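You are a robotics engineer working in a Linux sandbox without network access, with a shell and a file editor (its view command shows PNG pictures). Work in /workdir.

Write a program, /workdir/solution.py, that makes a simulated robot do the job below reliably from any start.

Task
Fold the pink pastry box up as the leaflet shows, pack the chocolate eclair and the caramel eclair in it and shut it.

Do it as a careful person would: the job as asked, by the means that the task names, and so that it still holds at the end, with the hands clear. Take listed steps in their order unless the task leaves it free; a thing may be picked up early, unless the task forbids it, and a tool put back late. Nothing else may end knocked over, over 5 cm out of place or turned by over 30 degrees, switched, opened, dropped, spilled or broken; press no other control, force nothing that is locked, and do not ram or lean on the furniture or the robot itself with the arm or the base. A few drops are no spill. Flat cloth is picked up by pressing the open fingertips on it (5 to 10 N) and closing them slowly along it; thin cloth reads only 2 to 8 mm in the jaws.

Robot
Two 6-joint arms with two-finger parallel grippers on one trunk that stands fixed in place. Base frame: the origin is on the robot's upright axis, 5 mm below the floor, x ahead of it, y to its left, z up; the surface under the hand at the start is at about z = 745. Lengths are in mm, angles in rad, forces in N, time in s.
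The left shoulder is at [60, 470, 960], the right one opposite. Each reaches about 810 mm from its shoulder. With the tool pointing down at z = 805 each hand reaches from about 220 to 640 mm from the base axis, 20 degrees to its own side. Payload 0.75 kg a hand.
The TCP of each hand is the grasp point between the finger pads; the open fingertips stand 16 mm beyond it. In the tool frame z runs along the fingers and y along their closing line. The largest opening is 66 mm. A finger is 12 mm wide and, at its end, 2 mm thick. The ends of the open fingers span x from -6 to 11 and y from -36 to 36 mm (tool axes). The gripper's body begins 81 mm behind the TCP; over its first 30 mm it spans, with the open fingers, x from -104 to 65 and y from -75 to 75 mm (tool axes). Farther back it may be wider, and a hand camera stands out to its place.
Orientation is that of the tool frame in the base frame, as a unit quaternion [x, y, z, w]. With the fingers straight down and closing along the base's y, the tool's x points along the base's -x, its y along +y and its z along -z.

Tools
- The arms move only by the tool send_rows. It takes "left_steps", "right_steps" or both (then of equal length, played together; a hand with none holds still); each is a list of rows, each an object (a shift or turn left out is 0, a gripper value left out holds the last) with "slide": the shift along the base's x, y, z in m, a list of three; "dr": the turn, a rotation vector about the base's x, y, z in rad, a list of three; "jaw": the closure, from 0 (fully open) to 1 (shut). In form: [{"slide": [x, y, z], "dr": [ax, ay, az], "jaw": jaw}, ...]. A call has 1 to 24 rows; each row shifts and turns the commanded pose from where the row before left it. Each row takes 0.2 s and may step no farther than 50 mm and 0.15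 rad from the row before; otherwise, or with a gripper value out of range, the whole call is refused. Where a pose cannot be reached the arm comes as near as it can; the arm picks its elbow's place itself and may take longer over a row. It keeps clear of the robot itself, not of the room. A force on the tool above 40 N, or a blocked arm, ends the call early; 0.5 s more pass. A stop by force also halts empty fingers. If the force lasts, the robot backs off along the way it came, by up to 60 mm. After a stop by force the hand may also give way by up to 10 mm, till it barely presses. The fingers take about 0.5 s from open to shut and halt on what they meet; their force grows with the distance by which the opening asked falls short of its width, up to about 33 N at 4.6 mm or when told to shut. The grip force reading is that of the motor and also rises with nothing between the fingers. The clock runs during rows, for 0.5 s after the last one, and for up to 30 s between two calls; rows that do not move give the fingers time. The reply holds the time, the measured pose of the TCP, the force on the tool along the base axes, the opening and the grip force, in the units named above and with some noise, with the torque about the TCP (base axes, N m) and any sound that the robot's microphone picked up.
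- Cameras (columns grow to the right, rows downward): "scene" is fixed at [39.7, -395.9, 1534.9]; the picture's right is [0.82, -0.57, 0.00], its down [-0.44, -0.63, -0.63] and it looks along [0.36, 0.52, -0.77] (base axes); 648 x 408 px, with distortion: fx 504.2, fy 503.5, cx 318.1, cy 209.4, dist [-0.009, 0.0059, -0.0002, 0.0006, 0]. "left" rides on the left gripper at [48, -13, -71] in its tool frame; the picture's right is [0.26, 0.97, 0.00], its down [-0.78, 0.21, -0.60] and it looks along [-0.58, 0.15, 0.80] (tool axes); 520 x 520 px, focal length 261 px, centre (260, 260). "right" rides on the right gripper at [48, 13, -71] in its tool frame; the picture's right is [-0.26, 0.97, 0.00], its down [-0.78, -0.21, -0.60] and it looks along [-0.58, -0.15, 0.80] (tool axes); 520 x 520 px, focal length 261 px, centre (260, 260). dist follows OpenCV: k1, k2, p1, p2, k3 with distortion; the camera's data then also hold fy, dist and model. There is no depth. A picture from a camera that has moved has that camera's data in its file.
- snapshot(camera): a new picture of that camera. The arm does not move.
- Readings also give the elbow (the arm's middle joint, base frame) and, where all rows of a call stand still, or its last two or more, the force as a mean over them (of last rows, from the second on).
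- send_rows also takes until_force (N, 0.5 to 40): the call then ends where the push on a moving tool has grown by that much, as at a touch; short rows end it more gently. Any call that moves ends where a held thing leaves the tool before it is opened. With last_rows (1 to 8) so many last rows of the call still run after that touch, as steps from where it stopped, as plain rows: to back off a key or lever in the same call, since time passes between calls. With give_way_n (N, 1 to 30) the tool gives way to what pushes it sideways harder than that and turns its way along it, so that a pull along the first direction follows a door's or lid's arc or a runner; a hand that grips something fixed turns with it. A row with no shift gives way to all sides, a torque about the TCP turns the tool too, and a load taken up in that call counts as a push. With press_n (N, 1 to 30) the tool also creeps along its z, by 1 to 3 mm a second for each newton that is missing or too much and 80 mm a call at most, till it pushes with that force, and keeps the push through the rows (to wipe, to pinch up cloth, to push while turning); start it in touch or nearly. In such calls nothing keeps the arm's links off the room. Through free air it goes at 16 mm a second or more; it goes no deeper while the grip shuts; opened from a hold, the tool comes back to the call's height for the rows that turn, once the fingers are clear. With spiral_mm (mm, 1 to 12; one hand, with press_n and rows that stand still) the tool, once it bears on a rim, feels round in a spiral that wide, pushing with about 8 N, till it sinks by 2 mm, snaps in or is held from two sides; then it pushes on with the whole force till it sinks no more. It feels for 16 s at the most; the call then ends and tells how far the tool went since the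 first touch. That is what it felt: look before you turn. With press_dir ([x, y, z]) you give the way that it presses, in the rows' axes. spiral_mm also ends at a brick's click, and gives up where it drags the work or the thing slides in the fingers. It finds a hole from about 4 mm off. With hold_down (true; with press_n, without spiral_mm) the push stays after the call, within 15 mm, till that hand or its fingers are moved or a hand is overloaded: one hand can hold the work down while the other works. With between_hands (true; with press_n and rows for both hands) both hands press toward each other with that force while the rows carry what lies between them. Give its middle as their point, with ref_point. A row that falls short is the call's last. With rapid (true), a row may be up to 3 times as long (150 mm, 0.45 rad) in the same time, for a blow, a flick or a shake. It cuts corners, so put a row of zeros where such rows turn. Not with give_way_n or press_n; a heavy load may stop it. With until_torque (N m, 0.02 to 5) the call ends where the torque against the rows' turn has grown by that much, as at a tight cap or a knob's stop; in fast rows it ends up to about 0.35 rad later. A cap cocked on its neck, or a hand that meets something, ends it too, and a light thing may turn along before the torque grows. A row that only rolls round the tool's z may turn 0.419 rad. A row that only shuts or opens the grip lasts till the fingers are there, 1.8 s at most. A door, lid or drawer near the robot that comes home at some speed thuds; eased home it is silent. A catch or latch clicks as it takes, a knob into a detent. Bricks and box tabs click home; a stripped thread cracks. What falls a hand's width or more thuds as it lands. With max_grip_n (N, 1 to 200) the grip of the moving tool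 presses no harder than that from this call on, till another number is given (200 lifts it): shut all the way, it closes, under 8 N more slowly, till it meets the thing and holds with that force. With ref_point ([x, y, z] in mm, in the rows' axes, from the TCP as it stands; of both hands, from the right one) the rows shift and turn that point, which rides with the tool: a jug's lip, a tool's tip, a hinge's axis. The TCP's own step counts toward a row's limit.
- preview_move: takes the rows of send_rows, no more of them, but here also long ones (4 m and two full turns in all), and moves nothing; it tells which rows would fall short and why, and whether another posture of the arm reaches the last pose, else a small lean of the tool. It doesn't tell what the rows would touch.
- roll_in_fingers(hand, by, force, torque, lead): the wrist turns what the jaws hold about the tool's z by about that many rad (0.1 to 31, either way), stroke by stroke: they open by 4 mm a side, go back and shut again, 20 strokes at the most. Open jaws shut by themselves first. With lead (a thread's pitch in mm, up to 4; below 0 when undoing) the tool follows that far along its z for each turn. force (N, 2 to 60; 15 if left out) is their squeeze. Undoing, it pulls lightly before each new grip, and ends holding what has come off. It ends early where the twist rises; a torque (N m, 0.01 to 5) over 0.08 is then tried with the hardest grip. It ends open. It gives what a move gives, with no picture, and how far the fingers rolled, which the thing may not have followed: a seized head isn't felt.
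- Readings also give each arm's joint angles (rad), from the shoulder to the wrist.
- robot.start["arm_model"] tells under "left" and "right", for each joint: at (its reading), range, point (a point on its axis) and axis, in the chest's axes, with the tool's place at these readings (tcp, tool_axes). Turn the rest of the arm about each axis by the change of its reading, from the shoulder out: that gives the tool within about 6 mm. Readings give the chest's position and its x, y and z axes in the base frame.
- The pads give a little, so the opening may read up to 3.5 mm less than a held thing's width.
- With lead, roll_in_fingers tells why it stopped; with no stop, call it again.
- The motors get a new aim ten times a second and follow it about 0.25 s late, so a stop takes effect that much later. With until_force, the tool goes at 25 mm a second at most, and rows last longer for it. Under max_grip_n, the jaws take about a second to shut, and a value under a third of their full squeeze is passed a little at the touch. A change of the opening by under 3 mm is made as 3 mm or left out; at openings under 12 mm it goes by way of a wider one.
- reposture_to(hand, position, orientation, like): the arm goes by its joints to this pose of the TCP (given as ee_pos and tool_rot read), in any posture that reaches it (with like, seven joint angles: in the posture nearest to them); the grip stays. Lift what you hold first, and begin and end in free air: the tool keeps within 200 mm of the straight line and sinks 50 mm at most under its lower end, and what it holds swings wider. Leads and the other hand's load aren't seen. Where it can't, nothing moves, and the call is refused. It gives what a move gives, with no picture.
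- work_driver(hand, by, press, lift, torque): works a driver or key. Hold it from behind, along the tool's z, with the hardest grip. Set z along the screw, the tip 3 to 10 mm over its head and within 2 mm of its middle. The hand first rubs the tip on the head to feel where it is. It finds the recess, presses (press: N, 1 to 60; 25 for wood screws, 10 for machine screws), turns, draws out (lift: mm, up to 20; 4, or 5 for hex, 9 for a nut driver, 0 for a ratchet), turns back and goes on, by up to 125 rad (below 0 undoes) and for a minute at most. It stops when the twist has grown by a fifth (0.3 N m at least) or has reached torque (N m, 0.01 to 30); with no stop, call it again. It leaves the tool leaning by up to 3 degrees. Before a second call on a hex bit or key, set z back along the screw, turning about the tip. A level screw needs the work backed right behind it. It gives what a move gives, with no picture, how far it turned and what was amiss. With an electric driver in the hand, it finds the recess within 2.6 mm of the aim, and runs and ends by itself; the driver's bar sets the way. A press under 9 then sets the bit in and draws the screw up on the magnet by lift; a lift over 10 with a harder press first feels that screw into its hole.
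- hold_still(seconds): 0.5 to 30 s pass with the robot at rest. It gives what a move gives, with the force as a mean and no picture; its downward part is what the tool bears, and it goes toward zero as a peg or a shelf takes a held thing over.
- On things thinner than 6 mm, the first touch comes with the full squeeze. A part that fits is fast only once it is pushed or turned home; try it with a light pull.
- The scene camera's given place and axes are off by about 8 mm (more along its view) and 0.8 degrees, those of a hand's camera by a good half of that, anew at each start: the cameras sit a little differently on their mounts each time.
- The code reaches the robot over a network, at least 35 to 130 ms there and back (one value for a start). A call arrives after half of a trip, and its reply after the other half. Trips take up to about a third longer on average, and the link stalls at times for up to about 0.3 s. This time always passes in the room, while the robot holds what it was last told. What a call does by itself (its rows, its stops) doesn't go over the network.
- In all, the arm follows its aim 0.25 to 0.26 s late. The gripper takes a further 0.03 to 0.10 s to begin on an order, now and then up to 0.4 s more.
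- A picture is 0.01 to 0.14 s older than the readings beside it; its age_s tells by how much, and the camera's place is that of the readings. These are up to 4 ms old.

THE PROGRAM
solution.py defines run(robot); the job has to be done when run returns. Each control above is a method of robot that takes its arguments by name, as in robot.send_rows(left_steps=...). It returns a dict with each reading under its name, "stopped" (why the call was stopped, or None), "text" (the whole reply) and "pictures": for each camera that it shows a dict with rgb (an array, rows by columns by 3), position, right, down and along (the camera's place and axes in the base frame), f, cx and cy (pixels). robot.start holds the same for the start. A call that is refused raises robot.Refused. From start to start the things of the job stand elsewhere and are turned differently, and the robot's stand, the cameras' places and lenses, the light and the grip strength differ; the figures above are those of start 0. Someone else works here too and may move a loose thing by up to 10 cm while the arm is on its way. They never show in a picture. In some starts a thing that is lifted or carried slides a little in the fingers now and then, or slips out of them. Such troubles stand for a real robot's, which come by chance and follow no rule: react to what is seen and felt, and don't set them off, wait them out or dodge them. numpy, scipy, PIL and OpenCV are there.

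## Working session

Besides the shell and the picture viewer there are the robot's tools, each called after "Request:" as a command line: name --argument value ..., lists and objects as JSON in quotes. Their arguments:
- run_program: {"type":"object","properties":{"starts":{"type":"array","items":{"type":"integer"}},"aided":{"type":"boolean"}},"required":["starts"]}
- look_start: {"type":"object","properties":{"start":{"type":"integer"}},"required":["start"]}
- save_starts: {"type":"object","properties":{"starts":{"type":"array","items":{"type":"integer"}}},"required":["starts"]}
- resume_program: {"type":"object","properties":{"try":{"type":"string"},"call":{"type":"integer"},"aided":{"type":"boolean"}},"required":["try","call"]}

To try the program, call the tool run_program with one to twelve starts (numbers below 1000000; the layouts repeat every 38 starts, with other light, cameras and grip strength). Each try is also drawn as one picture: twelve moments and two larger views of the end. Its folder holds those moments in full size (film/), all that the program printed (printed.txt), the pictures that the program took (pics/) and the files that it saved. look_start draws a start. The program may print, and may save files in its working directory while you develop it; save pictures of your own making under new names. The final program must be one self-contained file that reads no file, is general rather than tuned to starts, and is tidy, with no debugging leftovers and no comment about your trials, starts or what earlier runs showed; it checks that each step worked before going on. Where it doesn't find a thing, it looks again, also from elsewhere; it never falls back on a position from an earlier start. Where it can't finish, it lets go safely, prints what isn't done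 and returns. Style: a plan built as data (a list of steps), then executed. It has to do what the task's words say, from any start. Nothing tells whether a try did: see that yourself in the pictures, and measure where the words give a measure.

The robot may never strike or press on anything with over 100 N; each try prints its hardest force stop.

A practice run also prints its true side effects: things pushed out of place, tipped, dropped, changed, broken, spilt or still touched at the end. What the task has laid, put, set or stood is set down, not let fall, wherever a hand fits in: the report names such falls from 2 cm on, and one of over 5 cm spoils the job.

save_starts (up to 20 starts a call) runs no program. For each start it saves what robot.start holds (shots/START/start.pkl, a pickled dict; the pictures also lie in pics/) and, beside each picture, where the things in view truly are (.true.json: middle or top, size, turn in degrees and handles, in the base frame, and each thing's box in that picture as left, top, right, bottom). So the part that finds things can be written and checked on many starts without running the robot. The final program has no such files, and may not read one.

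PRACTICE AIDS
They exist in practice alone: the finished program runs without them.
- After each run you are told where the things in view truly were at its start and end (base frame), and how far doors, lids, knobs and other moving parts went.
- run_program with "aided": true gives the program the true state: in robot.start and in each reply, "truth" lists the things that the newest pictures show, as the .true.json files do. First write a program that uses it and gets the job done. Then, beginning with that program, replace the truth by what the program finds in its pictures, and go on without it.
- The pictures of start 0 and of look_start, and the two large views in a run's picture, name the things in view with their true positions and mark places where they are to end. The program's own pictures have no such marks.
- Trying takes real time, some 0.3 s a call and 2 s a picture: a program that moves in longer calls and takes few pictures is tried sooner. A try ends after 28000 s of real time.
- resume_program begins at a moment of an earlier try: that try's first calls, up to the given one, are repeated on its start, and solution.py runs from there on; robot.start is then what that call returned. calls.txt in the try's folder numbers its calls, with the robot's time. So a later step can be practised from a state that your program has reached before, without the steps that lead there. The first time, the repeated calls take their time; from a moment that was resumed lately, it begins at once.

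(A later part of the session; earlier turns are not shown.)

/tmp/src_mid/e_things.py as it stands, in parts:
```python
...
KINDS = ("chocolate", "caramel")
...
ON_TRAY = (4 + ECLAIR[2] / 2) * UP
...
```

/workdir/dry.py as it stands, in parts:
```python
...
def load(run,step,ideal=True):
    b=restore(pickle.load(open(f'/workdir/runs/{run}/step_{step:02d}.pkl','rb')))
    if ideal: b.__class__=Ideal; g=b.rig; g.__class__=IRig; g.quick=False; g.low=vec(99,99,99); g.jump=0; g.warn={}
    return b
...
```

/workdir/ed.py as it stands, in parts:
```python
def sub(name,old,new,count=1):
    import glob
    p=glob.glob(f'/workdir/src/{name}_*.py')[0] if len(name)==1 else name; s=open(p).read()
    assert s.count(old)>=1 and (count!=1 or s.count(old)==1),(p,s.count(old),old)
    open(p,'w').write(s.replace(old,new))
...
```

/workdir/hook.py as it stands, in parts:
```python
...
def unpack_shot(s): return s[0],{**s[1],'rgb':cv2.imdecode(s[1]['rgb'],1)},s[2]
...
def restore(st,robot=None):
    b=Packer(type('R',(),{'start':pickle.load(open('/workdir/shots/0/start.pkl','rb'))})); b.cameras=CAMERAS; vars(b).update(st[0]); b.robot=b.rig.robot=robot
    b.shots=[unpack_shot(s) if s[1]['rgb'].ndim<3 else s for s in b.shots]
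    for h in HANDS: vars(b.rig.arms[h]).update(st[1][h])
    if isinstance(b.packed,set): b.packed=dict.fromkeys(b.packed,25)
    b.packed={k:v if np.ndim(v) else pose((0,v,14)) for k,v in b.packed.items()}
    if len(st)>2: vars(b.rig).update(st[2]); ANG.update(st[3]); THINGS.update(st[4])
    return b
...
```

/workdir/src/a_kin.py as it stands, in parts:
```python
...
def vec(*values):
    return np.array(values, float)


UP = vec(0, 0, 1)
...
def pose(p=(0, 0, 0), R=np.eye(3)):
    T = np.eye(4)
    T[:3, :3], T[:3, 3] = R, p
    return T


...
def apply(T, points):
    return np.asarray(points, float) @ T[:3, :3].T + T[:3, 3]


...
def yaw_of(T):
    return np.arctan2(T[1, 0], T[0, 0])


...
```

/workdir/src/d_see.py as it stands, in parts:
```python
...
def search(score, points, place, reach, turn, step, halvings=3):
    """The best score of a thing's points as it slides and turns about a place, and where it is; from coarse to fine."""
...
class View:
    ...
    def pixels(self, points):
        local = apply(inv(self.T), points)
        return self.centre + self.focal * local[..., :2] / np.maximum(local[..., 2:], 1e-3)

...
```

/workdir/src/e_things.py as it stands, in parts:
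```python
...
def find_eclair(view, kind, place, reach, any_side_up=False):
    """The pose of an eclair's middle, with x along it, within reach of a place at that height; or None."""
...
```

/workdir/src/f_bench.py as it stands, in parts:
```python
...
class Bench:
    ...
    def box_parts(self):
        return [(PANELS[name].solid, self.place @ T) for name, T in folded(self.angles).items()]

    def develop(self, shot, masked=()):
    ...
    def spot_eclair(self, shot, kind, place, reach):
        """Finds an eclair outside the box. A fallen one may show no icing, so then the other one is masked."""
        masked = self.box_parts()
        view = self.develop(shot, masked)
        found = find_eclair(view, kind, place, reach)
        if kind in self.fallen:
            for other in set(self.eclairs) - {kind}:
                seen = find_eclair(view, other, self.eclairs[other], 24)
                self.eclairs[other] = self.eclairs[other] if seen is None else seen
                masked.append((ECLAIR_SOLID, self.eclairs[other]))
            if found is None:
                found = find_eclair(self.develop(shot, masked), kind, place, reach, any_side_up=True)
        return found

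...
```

```bash
cd /workdir && grep -n "^def \|^class \|^[A-Z_, ]* = " src/e_things.py; sed -n '/^ECLAIR/,$p' src/e_things.py | head -220; cat exp5.py; head -30 runs/082_start231/out.txt
```

```text
5:KINDS = ("chocolate", "caramel")
6:ECLAIR = vec(101, 35, 25)
7:TRAY = vec(170, 160, 8)
8:ECLAIR_SOLID = Solid(block(*np.outer(ECLAIR, (-0.5, 0.5))))
9:ON_TRAY = (4 + ECLAIR[2] / 2) * UP
10:CELL = 4.0
13:def sheet(size, step):
18:def closed(mask, width):
23:def find_eclair(view, kind, place, reach, any_side_up=False):
44:def icing_side(view, T, width):
53:def find_tray(view, place, reach):
70:class Table:
73:    CORNER, SHAPE = vec(120, -700), (180, 350)
ECLAIR = vec(101, 35, 25)
TRAY = vec(170, 160, 8)
ECLAIR_SOLID = Solid(block(*np.outer(ECLAIR, (-0.5, 0.5))))
ON_TRAY = (4 + ECLAIR[2] / 2) * UP
CELL = 4.0


def sheet(size, step):
    """A grid of points over a rectangle."""
    return block(*(np.linspace(-s / 2, s / 2, 1 + int(np.ceil(s / step))) for s in size[:2]), (0,))


def closed(mask, width):
    """A mask with its gaps up to a width filled in."""
    return cv2.morphologyEx(mask.astype(np.float32), cv2.MORPH_CLOSE, np.ones((int(width) | 1,) * 2))


def find_eclair(view, kind, place, reach, any_side_up=False):
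    """The pose of an eclair's middle, with x along it, within reach of a place at that height; or None."""
    points = sheet(ECLAIR + 20, 4)
    depth = ECLAIR[1] / 2 - np.hypot(np.maximum(np.abs(points[:, 0]) - (ECLAIR[0] - ECLAIR[1]) / 2, 0), points[:, 1])
    body, icing = np.clip((depth + 2) / 4, -1, 1), depth > 8
    red, green, blue = cv2.split(view.rgb)
    golden = green + 15 > 1.6 * (blue + 15)
    brown = (green < 60) & (red > 1.1 * green + 3) & (view.magenta < 32) & ~golden
    brown = closed(brown, 7) * closed(view.pinkness < PINK, 16 * view.focal[0] / apart(view.T, place))
    shape = (2 * np.maximum(golden, brown) - 1) * (1 - view.hidden)
    colour = golden - brown if kind == "caramel" else brown + golden * (0.8 if any_side_up else -1)
    colour = colour * (1 - view.hidden)

    def score(points):
        pixels = view.pixels(points)
        return sample(shape, pixels) @ body / np.abs(body).sum() + 0.5 * sample(colour, pixels[:, icing]).mean(1)

    best, found = search(score, points, place, reach, np.pi / 2, 12, 5)
    return found if best > 0.9 else None


def icing_side(view, T, width):
    """Where the icing's stripes are on an eclair in the hand: 0 if on top, else the sign of their side along y."""
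    lanes = np.linspace(-0.5, 0.5, 15) * (width + 3)
    pixels = view.pixels(apply(T, block(range(9, 40), lanes, (0,)))).reshape(-1, len(lanes), 2)
    red = np.log(sample(view.rgb[..., 0], pixels) + 15)
    stripes = np.abs(red[:-6] - 2 * red[3:-3] + red[6:]).mean(0)
    return 0 if stripes[5:10].min() > 0.09 else np.sign(stripes @ lanes)


def find_tray(view, place, reach):
    """The tray's pose within reach of a place, from its rim, a band of lines between plain faces; or None."""
    along = np.linspace(-0.42, 0.42, 10)
    rim = np.vstack([block((-0.5, 0.5), along, (0.6,)), block(along, (-0.5, 0.5), (0.6,))])
    points = np.vstack([rim * TRAY + (np.abs(rim) == 0.5) * np.sign(rim) * offset
                        for offset in np.arange(-11.5, 9, 2.5)])
    shade = np.where(view.hidden > 0, np.nan, np.log(view.light + 20))

    def score(points):
        profiles = sample(shade, view.pixels(points), np.nan).reshape(len(points), -1, len(rim))
        band = vec(-0.4, 0, 0.2, 0.25, 0.25, 0.2, 0, -0.4) @ np.tanh(np.abs(np.diff(profiles, axis=1)) / 0.06)
        return np.nansum(band, 1) / np.maximum(np.isfinite(band).sum(1), 0.7 * len(rim))

    best, found = search(score, points, place, reach, 0.1 + reach / 300, 5)
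    return found if best > np.interp(apart(found, place), (4, 12), (0.28, 0.38)) else None


class Table:
    """A map of the table top. Only edges in its plane fall on the same cells in all views; they bound the free part."""

    CORNER, SHAPE = vec(120, -700), (180, 350)

    def __init__(self, views, height, covered):
        ground = block(*map(range, self.SHAPE), (0,)).reshape(*self.SHAPE, 3) * CELL + (*self.CORNER, height)
        slopes, pink = [], 0
        for view in views:
            pixels, ray = view.pixels(ground), ground - view.T[:3, 3]
            sharp = (sample(view.hidden, pixels, 1, 0) == 0) & ((ray**2).sum(2) < -6 * ray[..., 2] * view.focal[0])
            shade = np.where(sharp, np.log(sample(view.light, pixels) + 20), np.nan)
            slopes.append(np.dstack(np.gradient(shade)))
            pink = pink + (sample(view.magenta, pixels) > 35)
        slope = np.ma.median(np.ma.masked_invalid(slopes), 0)
        crisp = np.linalg.norm(slope.filled(0) - cv2.GaussianBlur(slope.filled(0), (0, 0), 2), axis=2)
        away = self.distances(np.vstack(covered))
        own = away < 20
        edges = cv2.dilate((((crisp > 0.028) | slope.mask[..., 0]) & ~own).astype(np.uint8), np.ones((3, 3)))
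        _, labels, sizes, _ = cv2.connectedComponentsWithStats(edges)
        edges *= (sizes[:, 2:4].max(1) * CELL > 60)[labels]
        free = away < 8
        for points in covered:
            sight_lines = np.linspace(self.cells(points.mean(0)), self.cells(ground), 80, dtype=np.float32)
            free |= sample(edges, sight_lines, 0, 0).max(0) == 0
        free = distance_transform_edt(distance_transform_edt(free) < 10) <= 10
        leaflet = ~free & (distance_transform_edt((pink < 2) | (away < 40)) * CELL < 90) & (ground[..., 0] > 380)
        self.inland = (distance_transform_edt(free) - distance_transform_edt(~free)) * CELL
        self.room = (distance_transform_edt(~leaflet) - distance_transform_edt(leaflet)) * CELL

    def cells(self, points):
        return (points[..., :2] - self.CORNER)[..., ::-1] / CELL

    def distances(self, points):
        """Each cell's distance from the nearest of the points."""
        empty = np.ones(self.SHAPE, bool)
        columns, rows = np.clip(self.cells(points).round().astype(int), 0, np.flip(self.SHAPE) - 1).T
        empty[rows, columns] = False
        return distance_transform_edt(empty) * CELL

    def inside(self, points):
        """How far points lie inside the free part of the table."""
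        return sample(self.inland, self.cells(points), -99)

    def clear(self, points):
        """How far points stay from the leaflet's foot."""
        return sample(self.room, self.cells(points), 99)

    def fence(self, height):
        """Points that stand in for the leaflet, which leans away from the robot."""
        foot = np.argwhere((self.room < 0) & (self.room > -1.5 * CELL))[::5] * CELL + self.CORNER
        return np.vstack([np.c_[foot + (0.4 * up, 0), np.full(len(foot), height + up)] for up in range(0, 280, 30)])
b.packed={}; b.fallen={'chocolate'}; b.rig.reply=b.robot.start; b.rig.lose_track(); b.rig.opening[RIGHT]=0
for h in HANDS: b.rig.anchor(h,*b.rig.at_rest(h))
recover(b)
DROPS=dict(chocolate=[],caramel=[])
exec(open('/workdir/exp2.py').read().replace('def pu(s,kind)','def pu(s,kind,*a)').replace('_pu(s,kind)','_pu(s,kind,*a)'))
resumed (np.float64(298.3999999999998), '/workdir/runs/067_start200/step_16.json')
look#410 recover:49 1s sh0.88 n359 moved[1 3]1 err[3 9]1
look#415 recover:49 find_box_again:193 0s sh0.82 n419 moved[-1 2]-1 err[2 11]0
look#418 pack:188 lies_in_box:32 look:200 0s sh0.78 n404 moved[-1 0]-0 err[1 11]0 lw=7/3
look#423 pack:188 lies_in_box:32 look:206 0s sh0.75 n273 moved[0 -3]1 err[2 8]1
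FAIL the chocolate eclair cannot be made out
look#463 recover:49 2s sh0.87 n370 moved[1 1]1 err[3 9]2 rw=7/1
look#468 recover:49 find_box_again:193 0s sh0.79 n410 moved[-2 1]-2 err[1 11]0
look#471 pack:188 lies_in_box:32 look:200 0s sh0.79 n410 moved[0 -0]-0 err[2 11]0
look#476 pack:188 lies_in_box:32 look:206 0s sh0.81 n302 moved[0 -2]1 err[2 9]1
FAIL the chocolate eclair cannot be made out
look#516 recover:49 2s sh0.83 n362 moved[1 0]1 err[3 9]2 rw=6/1
look#521 recover:49 find_box_again:193 0s sh0.79 n404 moved[-2 2]-1 err[1 11]0
look#524 pack:188 lies_in_box:32 look:200 0s sh0.78 n403 moved[0 -0]-0 err[1 11]0
look#529 pack:188 lies_in_box:32 look:206 0s sh0.78 n292 moved[-0 -2]0 err[1 9]1
FAIL the chocolate eclair cannot be made out
look#569 recover:49 2s sh0.86 n367 moved[2 -0]1 err[4 9]2 rw=6/1
look#574 recover:49 find_box_again:193 0s sh0.79 n403 moved[-2 2]-2 err[1 11]0
hover est [500 -171 766] -158 caramel [495.0, -170.0, 766.0] -156.0 tilt 0 [754.0, 779.0] gap 65.9 # 578
FAIL the caramel eclair is not in the fingers
look#591 recover:49 2s sh0.82 n287 moved[2 -0]1 err[3 11]1 rw=6/1
look#596 recover:49 find_box_again:193 0s sh0.78 n403 moved[-1 -0]-1 err[2 11]0
look#599 pack:188 lies_in_box:32 look:200 0s sh0.80 n413 moved[-0 0]-0 err[1 11]0
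look#604 pack:188 lies_in_box:32 look:206 0s sh0.78 n285 moved[-0 -2]0 err[1 9]1
hover est [496 -170 766] -153 caramel [490.0, -170.0, 766.0] -154.0 tilt 0 [754.0, 779.0] gap 65.9 # 610
#614 pack:189 carry_over:168 pick_up_upright:151 pick_up:115 stopped : stopped in row 4 (right hand): the held thing left the tool; the commanded pose is now the measured one
FAIL the caramel eclair is not in the fingers
look#623 recover:49 2s sh0.82 n288 moved[1 2]0 err[3 11]1 rw=5/1
look#630 recover:49 find_box_again:193 0s sh0.79 n405 moved[-2 -0]-1 err[1 11]0
look#633 pack:188 lies_in_box:32 look:200 0s sh0.78 n397 moved[-0 -0]0 err[1 11]0 lw=7/3
```

```bash
cd /workdir && cat dev.py | head -80; cat stub.sh; cat exp2.py; ls runs/082_start231/shot_04*.pkl | tr '\n' ' '; sed -n '/^def search/,/^$/p' src/d_see.py
```

```text
# dev helpers: loads the source parts, adds logging and truth
import glob,pickle,sys,os,time,json
for _f in sorted(glob.glob('/workdir/src/*.py')): exec(compile(open(_f).read(),_f,'exec'))
np.set_printoptions(suppress=True,linewidth=200,precision=2)
deg=np.radians
exec(open('/workdir/hook.py').read())
#!/bin/sh
# usage: stub.sh "until=5, tries=2"
printf 'import sys; sys.path.insert(0,"/workdir")\nimport dev\ndef run(robot): dev.dev_run(robot,%s)\n' "$1" > /workdir/solution.py
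def tell(kind,tag):
    t=THINGS[kind+' eclair']; both(tag,kind,t['centre'],t['yaw'],'tilt',t['tilt'],t['foot_top_z'],'gap',b.rig.gap(RIGHT),'#',D.calls)
_pu=Packer.pick_up; _hv=Packer.hover; _ro=Packer.roll_over
def hv(s,kind):
    g=_hv(s,kind); tell(kind,f'   hover est {s.eclairs[kind][:3,3].round()} {np.degrees(yaw_of(s.eclairs[kind])):.0f}'); return g
def pu(s,kind):
    g=_pu(s,kind); sh=s.shoot(RIGHT); tell(kind,'   held')
    pickle.dump((pack_shot(sh),state(s,True),kind,'held',{k:dict(THINGS[k+' eclair']) for k in KINDS},g),open(f'ec_{D.calls:04d}.pkl','wb')); return g
def ro(s,kind,grip,side):
    r=_ro(s,kind,grip,side); both('   rolled',side,r); return r
Packer.pick_up,Packer.hover,Packer.roll_over=pu,hv,ro
def exp2(b,drops):
    def get(kind):
        for k in range(3):
            try: return b.pick_up_upright(kind)
            except Failure as e: both('FAIL',e,[f'{f.name}:{f.lineno}' for f in traceback.extract_tb(e.__traceback__)][1:]); recover(b); b.rig.loads[RIGHT]=[]
        raise Failure('lost')
    for kind in KINDS:
        for toward,along,turn,lean,up in drops[kind]:
            g=get(kind)
            E=HOME[kind]; o=HOME[[k for k in KINDS if k!=kind][0]]; d=unit((o[:3,3]-E[:3,3])*(1,1,0))
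            if E[:3,0]@(E[:3,3]-shoulder(RIGHT))>0: E=slid(E,0,0,np.pi)
            for tn,ln in [(t,l) for t in (turn,-turn,turn/2,40,-40,80,-80) for l in (lean,-lean)]:
                T=pose(E[:3,3]+d*toward+E[:3,0]*along+up*UP,rot_z(deg(tn))@E[:3,:3]@rot((deg(ln),0,0)))@g
                if b.can_reach(RIGHT,T,OPEN) and distance_to(hand_parts(RIGHT,T,OPEN),b.obstacles(RIGHT)).min()>5: break
            both('DROP',kind,toward,along,tn,ln,up)
            try: b.travel(RIGHT,T,0)
            except Failure as e: both(e)
            b.rig.grip(RIGHT,OPEN,200); b.rig.wait(1); b.rig.loads[RIGHT]=[]; b.fallen.add(kind); b.stand_by(RIGHT); b.shoot('scene')
            for k in KINDS: tell(k,'  lies')
        for k in range(3):
            try: b.pack(kind); tell(kind,'PACKED'); break
            except Failure as e: both('FAIL',e); recover(b)
def exp3(b,plan):
    for kind in KINDS:
        for side,n in plan[kind]:
            g=b.pick_up_upright(kind); both('TUMBLE',kind,side,n); axis=None
            for i in range(n):
                if i: g=b.pick_up(kind); side=np.sign(axis@(b.rig.tip(RIGHT)@inv(g))[:3,0])
                b.roll_over(kind,g,side,); axis=side*b.eclairs[kind][:3,0]
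            b.fallen.add(kind); del b.eclairs[kind]; both('RECOVER')
        b.pack(kind); tell(kind,'PACKED')
HOME=dict(b.eclairs)
try: exp2(b,DROPS)
except Failure as e: both('END',e)
runs/082_start231/shot_0408.pkl runs/082_start231/shot_0409.pkl runs/082_start231/shot_0410.pkl runs/082_start231/shot_0413.pkl runs/082_start231/shot_0414.pkl runs/082_start231/shot_0415.pkl runs/082_start231/shot_0416.pkl runs/082_start231/shot_0417.pkl runs/082_start231/shot_0418.pkl runs/082_start231/shot_0419.pkl runs/082_start231/shot_0421.pkl runs/082_start231/shot_0422.pkl runs/082_start231/shot_0423.pkl runs/082_start231/shot_0424.pkl runs/082_start231/shot_0426.pkl runs/082_start231/shot_0427.pkl runs/082_start231/shot_0429.pkl runs/082_start231/shot_0431.pkl runs/082_start231/shot_0432.pkl runs/082_start231/shot_0434.pkl runs/082_start231/shot_0436.pkl runs/082_start231/shot_0437.pkl runs/082_start231/shot_0439.pkl runs/082_start231/shot_0441.pkl runs/082_start231/shot_0442.pkl runs/082_start231/shot_0444.pkl runs/082_start231/shot_0446.pkl runs/082_start231/shot_0447.pkl runs/082_start231/shot_0449.pkl runs/082_start231/shot_0451.pkl runs/082_start231/shot_0452.pkl runs/082_start231/shot_0454.pkl runs/082_start231/shot_0461.pkl runs/082_start231/shot_0462.pkl runs/082_start231/shot_0463.pkl runs/082_start231/shot_0466.pkl runs/082_start231/shot_0467.pkl runs/082_start231/shot_0468.pkl runs/082_start231/shot_0469.pkl runs/082_start231/shot_0470.pkl runs/082_start231/shot_0471.pkl runs/082_start231/shot_0472.pkl runs/082_start231/shot_0474.pkl runs/082_start231/shot_0475.pkl runs/082_start231/shot_0476.pkl runs/082_start231/shot_0477.pkl runs/082_start231/shot_0479.pkl runs/082_start231/shot_0480.pkl runs/082_start231/shot_0482.pkl runs/082_start231/shot_0484.pkl runs/082_start231/shot_0485.pkl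 runs/082_start231/shot_0487.pkl runs/082_start231/shot_0489.pkl runs/082_start231/shot_0490.pkl runs/082_start231/shot_0492.pkl runs/082_start231/shot_0494.pkl runs/082_start231/shot_0495.pkl runs/082_start231/shot_0497.pkl runs/082_start231/shot_0499.pkl def search(score, points, place, reach, turn, step, halvings=3):
    """The best score of a thing's points as it slides and turns about a place, and where it is; from coarse to fine."""
    radius = np.sqrt((points[:, :2]**2).sum(1).mean())
```

```bash
cd /workdir && cat > t5.py <<'E'
from dev import *
import glob
ims=[]
for f in sorted(glob.glob('runs/082_start231/shot_04[2-5]*.pkl')):
    ps,st,where=pickle.load(open(f,'rb'))
    if 'hover' not in str(where): continue
    b=restore(st); sh=unpack_shot(ps)
    print(f[-8:-4],sh[0],where,{k:(T[:3,3].round(),round(np.degrees(yaw_of(T)))) for k,T in b.eclairs.items()})
    im=np.ascontiguousarray(sh[1]['rgb'][...,::-1])
    v=b.develop(sh)
    for k,T in b.eclairs.items():
        p=v.pixels(apply(T,vec((-50,-17,0),(50,-17,0),(50,17,0),(-50,17,0))))
        cv2.polylines(im,[p.round().astype(np.int32)],True,(0,255,0) if k=='chocolate' else (255,0,0),1)
    cv2.putText(im,f[-8:-4],(5,20),0,0.7,(0,0,255),2)
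    if sh[0]!='scene': ims.append(im)
while len(ims)%3: ims.append(ims[0]*0)
cv2.imwrite('v/a.png',np.vstack([np.hstack(ims[i:i+3]) for i in range(0,6,3)]))
E
python t5.py
```

```text
0426 right pack:189 carry_over:168 pick_up_upright:151 pick_up:100 hover:77 seek:68 locate_eclair:250 {'caramel': (array([ 510., -172.,  766.]), 26)}
0427 scene pack:189 carry_over:168 pick_up_upright:151 pick_up:100 hover:77 seek:68 locate_eclair:250 {'caramel': (array([ 510., -172.,  766.]), 26)}
0429 right pack:189 carry_over:168 pick_up_upright:151 pick_up:100 hover:85 {'caramel': (array([ 499., -172.,  766.]), 22), 'chocolate': (array([ 528., -222.,  766.]), -84)}
0431 right pack:189 carry_over:168 pick_up_upright:151 pick_up:100 hover:77 seek:68 locate_eclair:250 {'caramel': (array([ 522., -190.,  766.]), 96)}
0432 scene pack:189 carry_over:168 pick_up_upright:151 pick_up:100 hover:77 seek:68 locate_eclair:250 {'caramel': (array([ 522., -190.,  766.]), 96)}
0434 right pack:189 carry_over:168 pick_up_upright:151 pick_up:100 hover:85 {'caramel': (array([ 500., -171.,  766.]), 24), 'chocolate': (array([ 526., -223.,  766.]), 95)}
0436 right pack:189 carry_over:168 pick_up_upright:151 pick_up:100 hover:77 seek:68 locate_eclair:250 {'caramel': (array([ 522., -190.,  766.]), 96)}
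0437 scene pack:189 carry_over:168 pick_up_upright:151 pick_up:100 hover:77 seek:68 locate_eclair:250 {'caramel': (array([ 522., -190.,  766.]), 96)}
0439 right pack:189 carry_over:168 pick_up_upright:151 pick_up:100 hover:85 {'caramel': (array([ 499., -171.,  766.]), 24), 'chocolate': (array([ 525., -222.,  766.]), 94)}
0441 right pack:189 carry_over:168 pick_up_upright:151 pick_up:100 hover:77 seek:68 locate_eclair:250 {'caramel': (array([ 523., -192.,  766.]), 95)}
0442 scene pack:189 carry_over:168 pick_up_upright:151 pick_up:100 hover:77 seek:68 locate_eclair:250 {'caramel': (array([ 523., -192.,  766.]), 95)}
0444 right pack:189 carry_over:168 pick_up_upright:151 pick_up:100 hover:85 {'caramel': (array([ 499., -172.,  766.]), 24), 'chocolate': (array([ 527., -222.,  766.]), 97)}
0446 right pack:189 carry_over:168 pick_up_upright:151 pick_up:100 hover:77 seek:68 locate_eclair:250 {'caramel': (array([ 522., -190.,  766.]), 96)}
0447 scene pack:189 carry_over:168 pick_up_upright:151 pick_up:100 hover:77 seek:68 locate_eclair:250 {'caramel': (array([ 522., -190.,  766.]), 96)}
0449 right pack:189 carry_over:168 pick_up_upright:151 pick_up:100 hover:85 {'caramel': (array([ 499., -172.,  766.]), 23), 'chocolate': (array([ 526., -222.,  766.]), -83)}
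0451 right pack:189 carry_over:168 pick_up_upright:151 pick_up:100 hover:77 seek:68 locate_eclair:250 {'caramel': (array([ 522., -191.,  766.]), 96)}
0452 scene pack:189 carry_over:168 pick_up_upright:151 pick_up:100 hover:77 seek:68 locate_eclair:250 {'caramel': (array([ 522., -191.,  766.]), 96)}
0454 right pack:189 carry_over:168 pick_up_upright:151 pick_up:100 hover:85 {'caramel': (array([ 498., -172.,  766.]), 24), 'chocolate': (array([ 526., -225.,  766.]), -86)}
```

View /workdir/v/a.png

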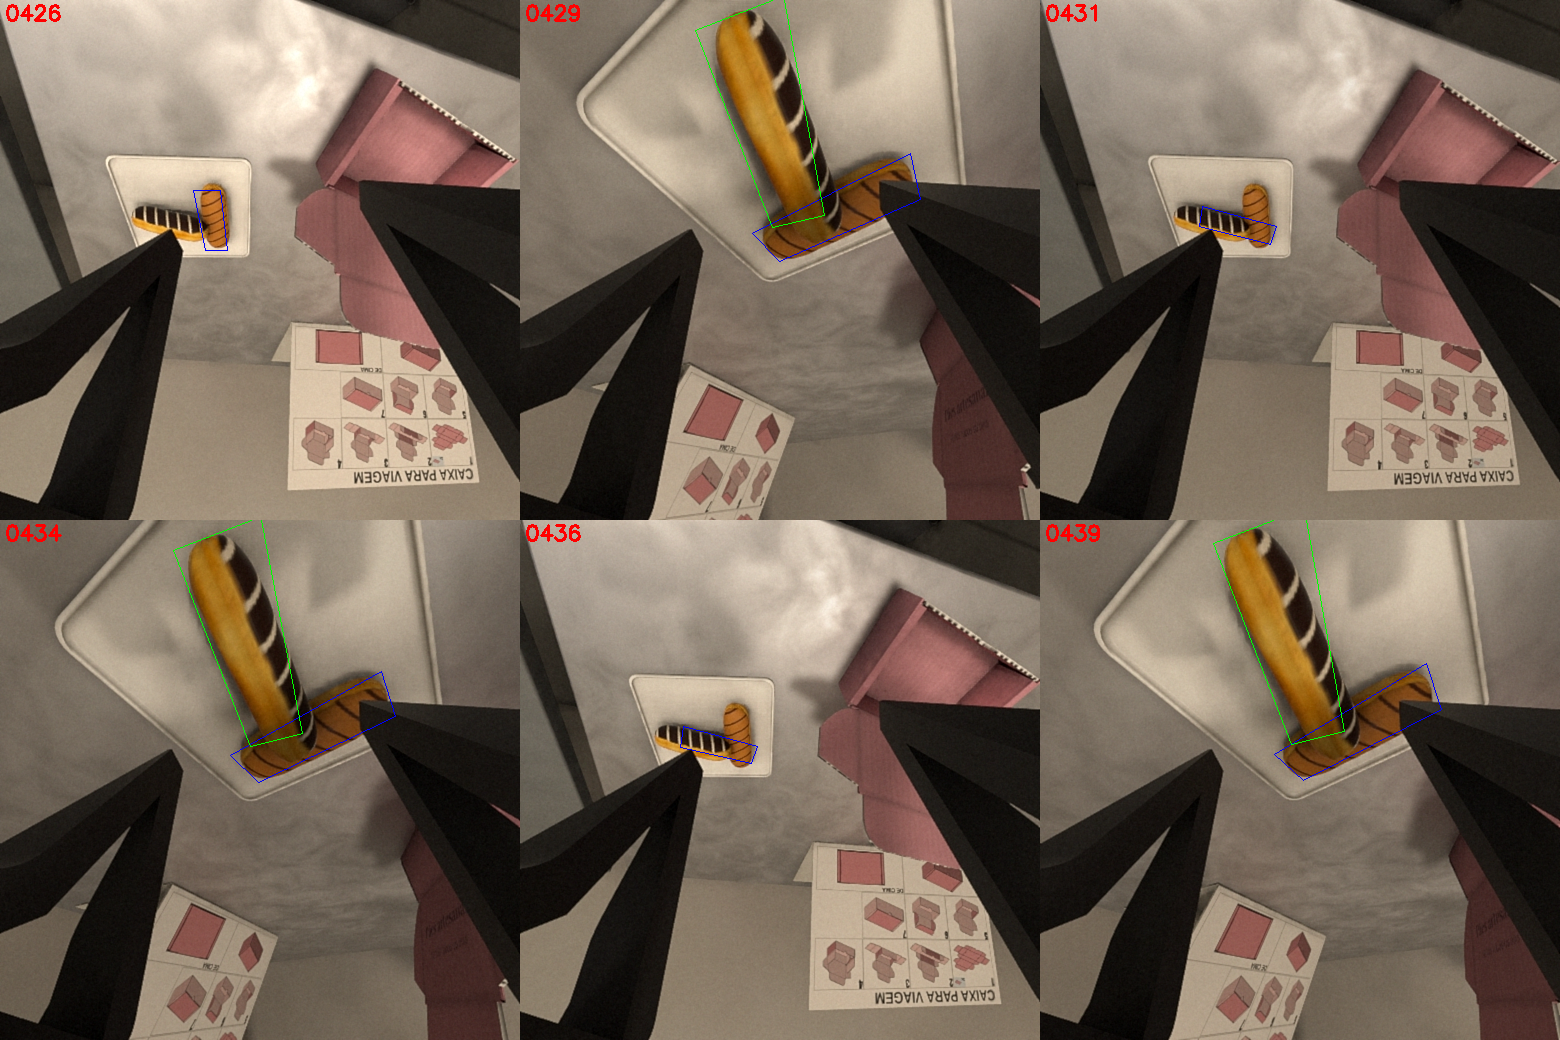

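```bash
cd /workdir && cat ed.py | head -30; python - <<'E'
from ed import *
sub('e','def find_eclair(view, kind, place, reach, any_side_up=False):','def find_eclair(view, kind, place, reach, any_side_up=False, turn=np.pi / 2):')
sub('e','search(score, points, place, reach, np.pi / 2, 12, 5)','search(score, points, place, reach, turn, 12, 5)')
sub('f','seen = find_eclair(view, other, self.eclairs[other], 24)','seen = find_eclair(view, other, self.eclairs[other], 24, turn=0.3)')
E
sed -n '/^def search/,/^def /p' src/d_see.py
cat > t6.py <<'E'
from dev import *
import glob
for n in (426,427,429,434,439,444,454):
    ps,st,where=pickle.load(open(f'runs/082_start231/shot_{n:04d}.pkl','rb'))
    b=restore(st); sh=unpack_shot(ps); b.fallen={'chocolate'}
    place,reach=(b.eclairs['chocolate'],50) if 'chocolate' in b.eclairs else (pose(ON_TRAY + (430, -150, b.height)),300)
    T=b.spot_eclair(sh,'chocolate',place,reach)
    print(n,sh[0],None if T is None else (T[:3,3].round(),round(np.degrees(yaw_of(T)))),{k:(T[:3,3].round(),round(np.degrees(yaw_of(T)))) for k,T in b.eclairs.items()})
E
python t6.py
```

```text
def sub(name,old,new,count=1):
    import glob
    p=glob.glob(f'/workdir/src/{name}_*.py')[0] if len(name)==1 else name; s=open(p).read()
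    assert s.count(old)>=1 and (count!=1 or s.count(old)==1),(p,s.count(old),old)
    open(p,'w').write(s.replace(old,new))
def redef(name,fn,new):
    "replaces a whole function or method"
    import glob,ast
    p=glob.glob(f'/workdir/src/{name}_*.py')[0]; s=open(p).read(); L=s.split('\n')
    n=[x for x in ast.walk(ast.parse(s)) if isinstance(x,ast.FunctionDef) and x.name==fn]; assert len(n)==1,(fn,len(n))
    L[n[0].lineno-1:n[0].end_lineno+(0 if new else 1)]=new.strip('\n').split('\n') if new else []; open(p,'w').write('\n'.join(L))
def search(score, points, place, reach, turn, step, halvings=3):
    """The best score of a thing's points as it slides and turns about a place, and where it is; from coarse to fine."""
    radius = np.sqrt((points[:, :2]**2).sum(1).mean())

    def tries(about, reach, turn, step):
        span = np.arange(-round(reach / step), round(reach / step) + 1) * step
        shifts, turns = block(span, span, (0,)), round(turn * radius / step)
        for a in np.arange(-turns, turns + 1) * step / radius:
            scores = score(apply(slid(about, 0, 0, a), points) + shifts[:, None])
            scores -= 5e-5 * (np.linalg.norm(shifts, axis=1) + radius * abs(a))
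            yield scores.max(), slid(about, *shifts[scores.argmax(), :2], a)

    best = heapq.nlargest(5, tries(place, reach, turn, step), key=lambda t: t[0])
    for fine in step / 2**np.arange(1, halvings + 1):
        best = [max(tries(T, 2 * fine, fine / radius, fine), key=lambda t: t[0]) for _, T in best]
    return max(best, key=lambda t: t[0])


class View:
    """A picture with the true pose of its camera and a mask of what the robot's own parts hide."""

    def __init__(self, picture, T, parts=()):
        self.T = T
        self.focal = vec(picture["f"], picture.get("fy", picture["f"]))
        self.centre = vec(picture["cx"], picture["cy"]) - 0.5
        rgb = np.ascontiguousarray(picture["rgb"])
        if "dist" in picture:
            rgb = cv2.undistort(rgb, np.vstack([np.c_[np.diag(self.focal), self.centre], (0, 0, 1)]),
                                vec(*picture["dist"]))
        self.rgb = cv2.GaussianBlur(rgb.astype(np.float32), (0, 0), 0.8)
        red, green, blue = cv2.split(self.rgb)
        self.light = (red + green + blue) / 3
        self.magenta = red + blue - 2 * green
        self.pinkness = np.log((red + 15) * (blue + 15) / (green + 15)**2)
        hidden = np.zeros(red.shape, np.uint8)
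        for solid, place in parts:
            points = apply(place, solid.points)
            points = points[apply(inv(T), points)[:, 2] > 4]
            if len(points):
                cv2.fillConvexPoly(hidden, cv2.convexHull(np.clip(self.pixels(points), -3e4, 3e4).astype(np.int32)), 1)
        self.hidden = cv2.dilate(hidden, np.ones((7, 7))).astype(np.float32)
        pink = (self.pinkness > PINK) & (self.magenta > 14)
        self.votes = np.where(pink, 1, -1.0 * (self.light > 60)) * (1 - self.hidden)

    def pixels(self, points):
        local = apply(inv(self.T), points)
        return self.centre + self.focal * local[..., :2] / np.maximum(local[..., 2:], 1e-3)

    def rays(self, pixels):
        flat = (pixels - self.centre) / self.focal
        return np.concatenate([flat, np.ones_like(flat[..., :1])], -1) @ self.T[:3, :3].T

    def across(self, points, along, outward):
        """For points on edges: their pixels, the outward normals there, and how a move shifts them along those."""
        pixels = self.pixels(points)
        normals = unit((self.pixels(points + 0.1 * along) - pixels)[:, ::-1] * (1, -1) + 1e-12)
        slopes = np.column_stack([((self.pixels(points + 0.1 * e) - pixels) * normals).sum(1) * 10 for e in np.eye(3)])
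        sign = np.where((slopes * outward).sum(1, keepdims=True) < 0, -1, 1)
        return pixels, normals * sign, slopes * sign

    def pink_edges(self, pixels, normals, reach):
        """How far along each normal the pink ends; NaN where it doesn't within reach."""
        steps = np.arange(-np.ceil(reach.max()) - 3, reach.max() + 3.1, 0.5)
        lines = pixels[:, None] + normals[:, None] * steps[:, None]
        magenta, pinkness = sample(self.magenta, lines), sample(self.pinkness, lines)
        seen = sample(self.hidden, lines, 1, 0) == 0
        drop, steps = magenta[:, 4:-8] - magenta[:, 8:-4], steps[6:-6]
        fits = ((np.maximum(pinkness[:, :-12], pinkness[:, 3:-9]) > PINK + 0.04) & seen[:, :-12] & seen[:, 12:]
                & (np.minimum(pinkness[:, 9:-3], pinkness[:, 12:]) < PINK + 0.02) & (np.abs(steps) <= reach[:, None])
                & (drop > 7) & (drop >= np.roll(drop, 1, 1)) & (drop > np.roll(drop, -1, 1)))
        best = np.where(fits, np.abs(steps) / reach[:, None] - drop / 40, 9).argmin(1)
        rows = np.arange(len(best))
        a, b, c = (drop[rows, (best + k) % len(steps)] for k in (-1, 0, 1))
        return np.where(fits[rows, best], steps[best] + 0.25 * (a - c) / np.minimum(a - 2 * b + c, -1e-6), np.nan)


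def finger_mount(hand, pictures):
426 right (array([ 528., -222.,  766.]), -84) {'caramel': (array([ 499., -172.,  766.]), 22)}
427 scene None {'caramel': (array([ 501., -170.,  766.]), 20)}
429 right None {'caramel': (array([ 504., -172.,  766.]), 28), 'chocolate': (array([ 528., -222.,  766.]), -84)}
434 right None {'caramel': (array([ 503., -173.,  766.]), 26), 'chocolate': (array([ 526., -223.,  766.]), 95)}
439 right None {'caramel': (array([ 503., -173.,  766.]), 27), 'chocolate': (array([ 525., -222.,  766.]), 94)}
444 right None {'caramel': (array([ 504., -173.,  766.]), 27), 'chocolate': (array([ 527., -222.,  766.]), 97)}
454 right None {'caramel': (array([ 503., -173.,  766.]), 27), 'chocolate': (array([ 526., -225.,  766.]), -86)}
```

```bash
cd /workdir && cat > t6.py <<'E'
from dev import *
import dev,glob
_s=dev.search
def s2(*a,**k):
    r=_s(*a,**k); print('   ',round(r[0],2),r[1][:3,3].round(),round(np.degrees(yaw_of(r[1]))),end=''); return r
dev.search=s2
for n in (426,427,429,434,454):
  for up in (0,5,11,16):
    ps,st,where=pickle.load(open(f'runs/082_start231/shot_{n:04d}.pkl','rb'))
    b=restore(st); sh=unpack_shot(ps); b.fallen={'chocolate'}
    place,reach=(b.eclairs['chocolate'],50) if 'chocolate' in b.eclairs else (pose(ON_TRAY + (430, -150, b.height)),300)
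    print(n,sh[0],up,end='')
    T=b.spot_eclair(sh,'chocolate',pose(up*UP)@place,reach)
    print()
E
python t6.py
```

```text
426 right 0    0.93 [ 528. -222.  766.] -84    1.33 [ 499. -172.  766.] 22
426 right 5    0.92 [ 523. -222.  771.] 95    1.33 [ 499. -172.  766.] 22
426 right 11    0.91 [ 518. -224.  777.] -84    1.33 [ 499. -172.  766.] 22
426 right 16    0.91 [ 514. -224.  782.] 97    1.33 [ 499. -172.  766.] 22
427 scene 0    0.27 [ 320. -238.  766.] 15    1.13 [ 501. -170.  766.] 20    0.44 [ 526. -225.  766.] -74
427 scene 5    0.27 [ 320. -237.  771.] 16    1.13 [ 501. -170.  766.] 20    0.43 [ 528. -235.  771.] -74
427 scene 11    0.27 [ 318. -237.  777.] 18    1.13 [ 501. -170.  766.] 20    0.43 [ 526. -236.  777.] -76
427 scene 16    0.27 [ 318. -235.  782.] 18    1.13 [ 501. -170.  766.] 20    0.43 [ 524. -235.  782.] -76
429 right 0    0.54 [ 510. -201.  766.] -73    1.06 [ 504. -172.  766.] 28    0.81 [ 524. -222.  766.] -71
429 right 5    0.56 [ 511. -207.  771.] -73    1.06 [ 504. -172.  766.] 28    0.76 [ 524. -223.  771.] -70
429 right 11    0.55 [ 512. -210.  777.] -73    1.06 [ 504. -172.  766.] 28    0.69 [ 523. -231.  777.] -71
429 right 16    0.52 [ 512. -219.  782.] -69    1.06 [ 504. -172.  766.] 28    0.65 [ 520. -224.  782.] -63
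434 right 0    0.58 [ 510. -199.  766.] 106    1.08 [ 503. -173.  766.] 26    0.85 [ 523. -222.  766.] 100
434 right 5    0.61 [ 511. -205.  771.] 108    1.08 [ 503. -173.  766.] 26    0.79 [ 522. -224.  771.] 114
434 right 11    0.61 [ 512. -211.  777.] 107    1.08 [ 503. -173.  766.] 26    0.74 [ 520. -220.  777.] 107
434 right 16    0.61 [ 513. -216.  782.] 107    1.08 [ 503. -173.  766.] 26    0.68 [ 520. -224.  782.] 114
454 right 0    0.59 [ 510. -200.  766.] -71    1.05 [ 503. -173.  766.] 27    0.84 [ 523. -223.  766.] -80
454 right 5    0.61 [ 511. -205.  771.] -72    1.05 [ 503. -173.  766.] 27    0.79 [ 521. -222.  771.] -77
454 right 11    0.61 [ 512. -210.  777.] -74    1.05 [ 503. -173.  766.] 27    0.73 [ 522. -225.  777.] -65
454 right 16    0.62 [ 514. -216.  782.] -73    1.05 [ 503. -173.  766.] 27    0.68 [ 522. -222.  782.] -76
```

```bash
cd /workdir && for d in runs/0[5-7]*; do n=$(ls $d | grep -c '^shot_'); [ $n -gt 0 ] && echo -n "$(basename $d):$n "; done; df -h /workdir | tail -1
```

```text
057_start36:73 057_start4:71 057_start7:73 058_start36:33 059_start36:37 060_start0:147 060_start1:111 060_start15:61 060_start19:121 060_start2:35 060_start20:101 060_start28:86 060_start3:109 060_start30:145 060_start32:37 060_start33:41 060_start37:33 061_start38:168 061_start39:68 061_start40:146 061_start41:162 061_start53:110 061_start57:165 061_start58:67 061_start66:159 061_start68:174 061_start70:158 061_start71:180 061_start75:162 062_start53:21 063_start103:155 063_start104:171 063_start109:110 063_start76:150 063_start77:110 063_start78:128 063_start81:149 063_start82:149 063_start84:143 063_start91:149 063_start96:155 063_start98:149 064_start118:146 064_start121:197 064_start123:152 064_start124:158 064_start125:155 064_start126:158 064_start127:146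 064_start128:143 064_start130:152 064_start131:146 064_start132:173 064_start135:64 065_start121:239 065_start132:256 065_start135:191 065_start137:200 065_start138:203 065_start139:191 065_start140:208 065_start143:191 065_start145:158 065_start148:42 065_start149:193 065_start151:152 066_start152:157 066_start153:171 066_start154:187 066_start155:165 066_start159:150 066_start171:168 066_start178:153 066_start182:168 066_start185:168 066_start186:157 066_start187:156 066_start188:153 067_start194:160 067_start195:157 067_start196:157 067_start198:151 067_start199:160 067_start200:169 067_start201:160 067_start202:166 067_start203:154 067_start204:151 067_start205:157 067_start206:160 069_start200:166 069_start203:157 069_start222:174 069_start227:170 071_start132:148 071_start139:136 071_start208:139 071_start231:137 073_start139:83 074_start139:59 075_start139:56 076_start139:120 077_start139:159 078_start139:50 079_start139:22 /dev/vda        252G   18G   64G  22% /
```

```bash
cd /workdir && cat > t7.py <<'E'
from dev import *
import dev,glob
_s=dev.search; last=[0]
def s2(*a,**k):
    r=_s(*a,**k); last[0]=r; return r
dev.search=s2
runs=sorted(glob.glob('runs/06[4-7]_*'))[int(sys.argv[1])::2]
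for d in runs:
    out=[]; seen=None
    for f in sorted(glob.glob(d+'/shot_00[3-9]*.pkl')):
        try: ps,st,where=pickle.load(open(f,'rb'))
        except Exception as e: continue
        if 'locate_eclair' not in str(where): continue
        b=restore(st); sh=unpack_shot(ps); mid=pose(ON_TRAY + (430, -150, b.height))
        v=b.develop(sh,b.box_parts())
        if seen is None: seen=[find_eclair(v,k,mid,300) for k in KINDS]
        if any(T is None for T in seen): out.append('unseen'); break
        v=b.develop(sh,b.box_parts()+[(ECLAIR_SOLID,T) for T in seen])
        for k in KINDS:
            find_eclair(v,k,mid,300,True); out.append(f'{sh[0][0]}{k[:2]} {last[0][0]:.2f} {last[0][1][:2,3].round()}')
    print(d[5:],*out,flush=True)
E
(python t7.py 0 > a0.txt 2>&1 &  python t7.py 1 > a1.txt 2>&1; wait); cat a0.txt a1.txt | cut -c1-150
```

```text
064_start118 rch 0.29 [ 337. -201.] rca 0.29 [ 337. -201.] sch 0.26 [712. 145.] sca 0.26 [712. 145.]
064_start123 unseen
064_start125 rch 0.31 [ 448. -123.] rca 0.31 [ 448. -123.] sch 0.27 [ 528. -251.] sca 0.27 [ 528. -251.]
064_start127 rch 0.37 [ 367. -256.] rca 0.37 [ 367. -256.] sch 0.50 [169. 122.] sca 0.25 [601. -15.]
064_start130 rch 0.34 [344. -78.] rca 0.34 [344. -78.] sch 0.29 [343. -61.] sca 0.29 [343. -61.]
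064_start132 rch 0.32 [385. -27.] rca 0.32 [385. -27.] sch 0.24 [670.  77.] sca 0.24 [670.  77.]
065_start121 rch 0.32 [ 447. -273.] rca 0.32 [ 447. -273.] sch 0.27 [ 665. -168.] sca 0.27 [ 665. -168.]
065_start135 rch 0.38 [ 366. -231.] rca 0.38 [ 366. -231.] sch 0.27 [ 637. -383.] sca 0.27 [ 637. -383.]
065_start138 rch 0.32 [451. -38.] rca 0.32 [451. -38.] sch 1.20 [ 555. -453.] sca 0.25 [658. 113.]
065_start140 unseen
065_start145 rch 0.29 [ 578. -207.] rca 0.29 [ 578. -207.] sch 0.27 [654. -88.] sca 0.27 [654. -88.]
065_start149 rch 0.34 [306. -59.] rca 0.34 [306. -59.] sch 0.25 [570.  75.] sca 0.25 [570.  75.]
066_start152 rch 0.34 [286. -79.] rca 0.34 [286. -79.] sch 0.30 [278. -93.] sca 0.30 [278. -93.]
066_start154 rch 0.28 [ 513. -104.] rca 0.28 [ 513. -104.] sch 0.27 [ 678. -237.] sca 0.27 [ 678. -237.]
066_start159 rch 0.35 [ 444. -270.] rca 0.35 [ 444. -270.] sch 0.27 [ 481. -249.] sca 0.27 [ 481. -249.]
066_start178 unseen
066_start185 rch 0.33 [257. -15.] rca 0.33 [257. -15.] sch 0.25 [599. 120.] sca 0.25 [599. 120.]
066_start187 rch 0.34 [304. -58.] rca 0.34 [304. -58.] sch 0.27 [ 676. -186.] sca 0.27 [ 676. -186.]
067_start194 rch 0.32 [ 335. -200.] rca 0.32 [ 335. -200.] sch 0.30 [ 326. -209.] sca 0.30 [ 326. -209.]
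067_start196 unseen
067_start199 unseen
067_start201 rch 0.32 [ 448. -126.] rca 0.32 [ 448. -126.] sch 0.26 [656.  90.] sca 0.26 [656.  90.]
067_start203 rch 0.36 [ 359. -254.] rca 0.36 [ 359. -254.] sch 0.27 [ 327. -282.] sca 0.27 [ 327. -282.]
067_start205 rch 0.34 [408. -33.] rca 0.34 [408. -33.] sch 0.29 [ 157. -140.] sca 0.27 [407. -52.]
064_start121 rch 0.33 [ 449. -272.] rca 0.33 [ 449. -272.] sch 0.27 [ 664. -164.] sca 0.27 [ 664. -164.]
064_start124 rch 0.34 [260. -16.] rca 0.34 [260. -16.] sch 0.24 [248. 140.] sca 0.24 [248. 140.]
064_start126 rch 0.34 [282. -25.] rca 0.34 [282. -25.] sch 0.23 [602.  12.] sca 0.23 [602.  12.]
064_start128 rch 1.11 [222.  -6.] rca 0.33 [441. -87.] sch 0.27 [ 725. -225.] sca 0.27 [ 725. -225.]
064_start131 rch 0.33 [433. -44.] rca 0.33 [433. -44.] sch 0.28 [439. -32.] sca 0.28 [439. -32.]
064_start135 rch 0.38 [ 365. -230.] rca 0.38 [ 365. -230.] sch 0.27 [ 634. -372.] sca 0.27 [ 634. -372.]
065_start132 rch 0.32 [385. -28.] rca 0.32 [385. -28.] sch 0.25 [675.  72.] sca 0.25 [675.  72.]
065_start137 rch 0.54 [256.  93.] rca 0.34 [416. -67.] sch 0.24 [617. 163.] sca 0.24 [617. 163.]
065_start139 rch 0.34 [ 356. -110.] rca 0.34 [ 356. -110.] sch 0.28 [ 360. -101.] sca 0.28 [ 360. -101.]
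065_start143 rch 0.96 [265. -66.] rca 0.29 [ 582. -207.] sch 0.27 [561. -53.] sca 0.27 [561. -53.]
065_start148 rch 0.28 [ 470. -191.] rca 0.28 [ 470. -191.] sch 0.27 [ 496. -264.] sca 0.27 [ 496. -264.]
065_start151 rch 0.29 [ 580. -205.] rca 0.29 [ 580. -205.] sch 0.28 [389. -97.] sca 0.28 [389. -97.]
066_start153 rch 0.29 [ 578. -205.] rca 0.29 [ 578. -205.] sch 0.28 [281. -33.] sca 0.28 [281. -33.]
066_start155 rch 0.30 [511. -86.] rca 0.30 [511. -86.] sch 0.29 [316.   1.] sca 0.29 [316.   1.]
066_start171 rch 0.29 [ 584. -210.] rca 0.29 [ 584. -210.] sch 0.30 [ 540. -149.] sca 0.30 [ 540. -149.]
066_start182 rch 0.33 [ 331. -101.] rca 0.33 [ 331. -101.] sch 0.27 [ 450. -281.] sca 0.27 [ 450. -281.]
066_start186 unseen
066_start188 rch 0.34 [ 334. -176.] rca 0.34 [ 334. -176.] sch 0.98 [220. 173.] sca 0.26 [ 487. -379.]
067_start195 unseen
067_start198 rch 0.38 [ 374. -224.] rca 0.38 [ 374. -224.] sch 0.26 [ 373. -206.] sca 0.26 [ 373. -206.]
067_start200 rch 0.34 [ 353. -245.] rca 0.34 [ 353. -245.] sch 0.28 [ 584. -433.] sca 0.28 [ 584. -433.]
067_start202 rch 0.34 [286. -29.] rca 0.34 [286. -29.] sch 0.24 [600.  18.] sca 0.24 [600.  18.]
067_start204 rch 0.33 [438. -87.] rca 0.33 [438. -87.] sch 0.29 [ 280. -107.] sca 0.29 [ 280. -107.]
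067_start206 rch 0.34 [346. -78.] rca 0.34 [346. -78.] sch 0.24 [555.  22.] sca 0.24 [555.  22.]
```

```bash
cd /workdir && cat > t8.py <<'E'
from dev import *
import dev,glob
_s=dev.search; last=[0]
def s2(*a,**k):
    r=_s(*a,**k); last[0]=r; return r
dev.search=s2
ims=[]
for d,cam in (('065_start138','scene'),('064_start128','right'),('065_start143','right'),('066_start188','scene'),('064_start123','right'),('067_start196','right')):
    seen=None
    for f in sorted(glob.glob('runs/'+d+'/shot_00[3-9]*.pkl')):
        ps,st,where=pickle.load(open(f,'rb'))
        if 'locate_eclair' not in str(where): continue
        b=restore(st); sh=unpack_shot(ps); mid=pose(ON_TRAY + (430, -150, b.height))
        v=b.develop(sh,b.box_parts())
        if seen is None:
            seen=[]
            for k in KINDS: find_eclair(v,k,mid,300); seen.append(last[0][1]); print(d,k,round(last[0][0],2),last[0][1][:3,3].round())
        if sh[0]!=cam: continue
        v=b.develop(sh,b.box_parts()+[(ECLAIR_SOLID,T) for T in seen])
        find_eclair(v,'chocolate',mid,300,True)
        im=np.ascontiguousarray(sh[1]['rgb'][...,::-1])
        for T,c in zip(seen+[last[0][1]],((0,255,0),(255,0,0),(0,0,255))):
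            p=v.pixels(apply(T,vec((-50,-17,0),(50,-17,0),(50,17,0),(-50,17,0))))
            cv2.polylines(im,[p.round().astype(np.int32)],True,c,1)
        o=np.zeros((520,520,3),np.uint8); im=cv2.resize(im,None,fx=520/im.shape[1],fy=520/im.shape[1]); o[:im.shape[0]]=im; ims.append(o); break
cv2.imwrite('v/a.png',np.vstack([np.hstack(ims[i:i+3]) for i in range(0,6,3)]))
E
python t8.py
```

```text
065_start138 chocolate 1.41 [ 455. -192.  747.]
065_start138 caramel 1.39 [ 523. -159.  747.]
064_start128 chocolate 1.42 [ 415. -219.  760.]
064_start128 caramel 1.4 [ 341. -207.  760.]
065_start143 chocolate 1.38 [ 497. -147.  757.]
065_start143 caramel 1.47 [ 440. -200.  757.]
066_start188 chocolate 1.4 [ 467. -337.  754.]
066_start188 caramel 1.42 [ 480. -262.  754.]
064_start123 chocolate 1.27 [ 538. -176.  761.]
064_start123 caramel 0.56 [ 569. -256.  761.]
067_start196 chocolate 1.34 [ 365. -310.  761.]
067_start196 caramel 0.34 [ 374. -119.  761.]
```

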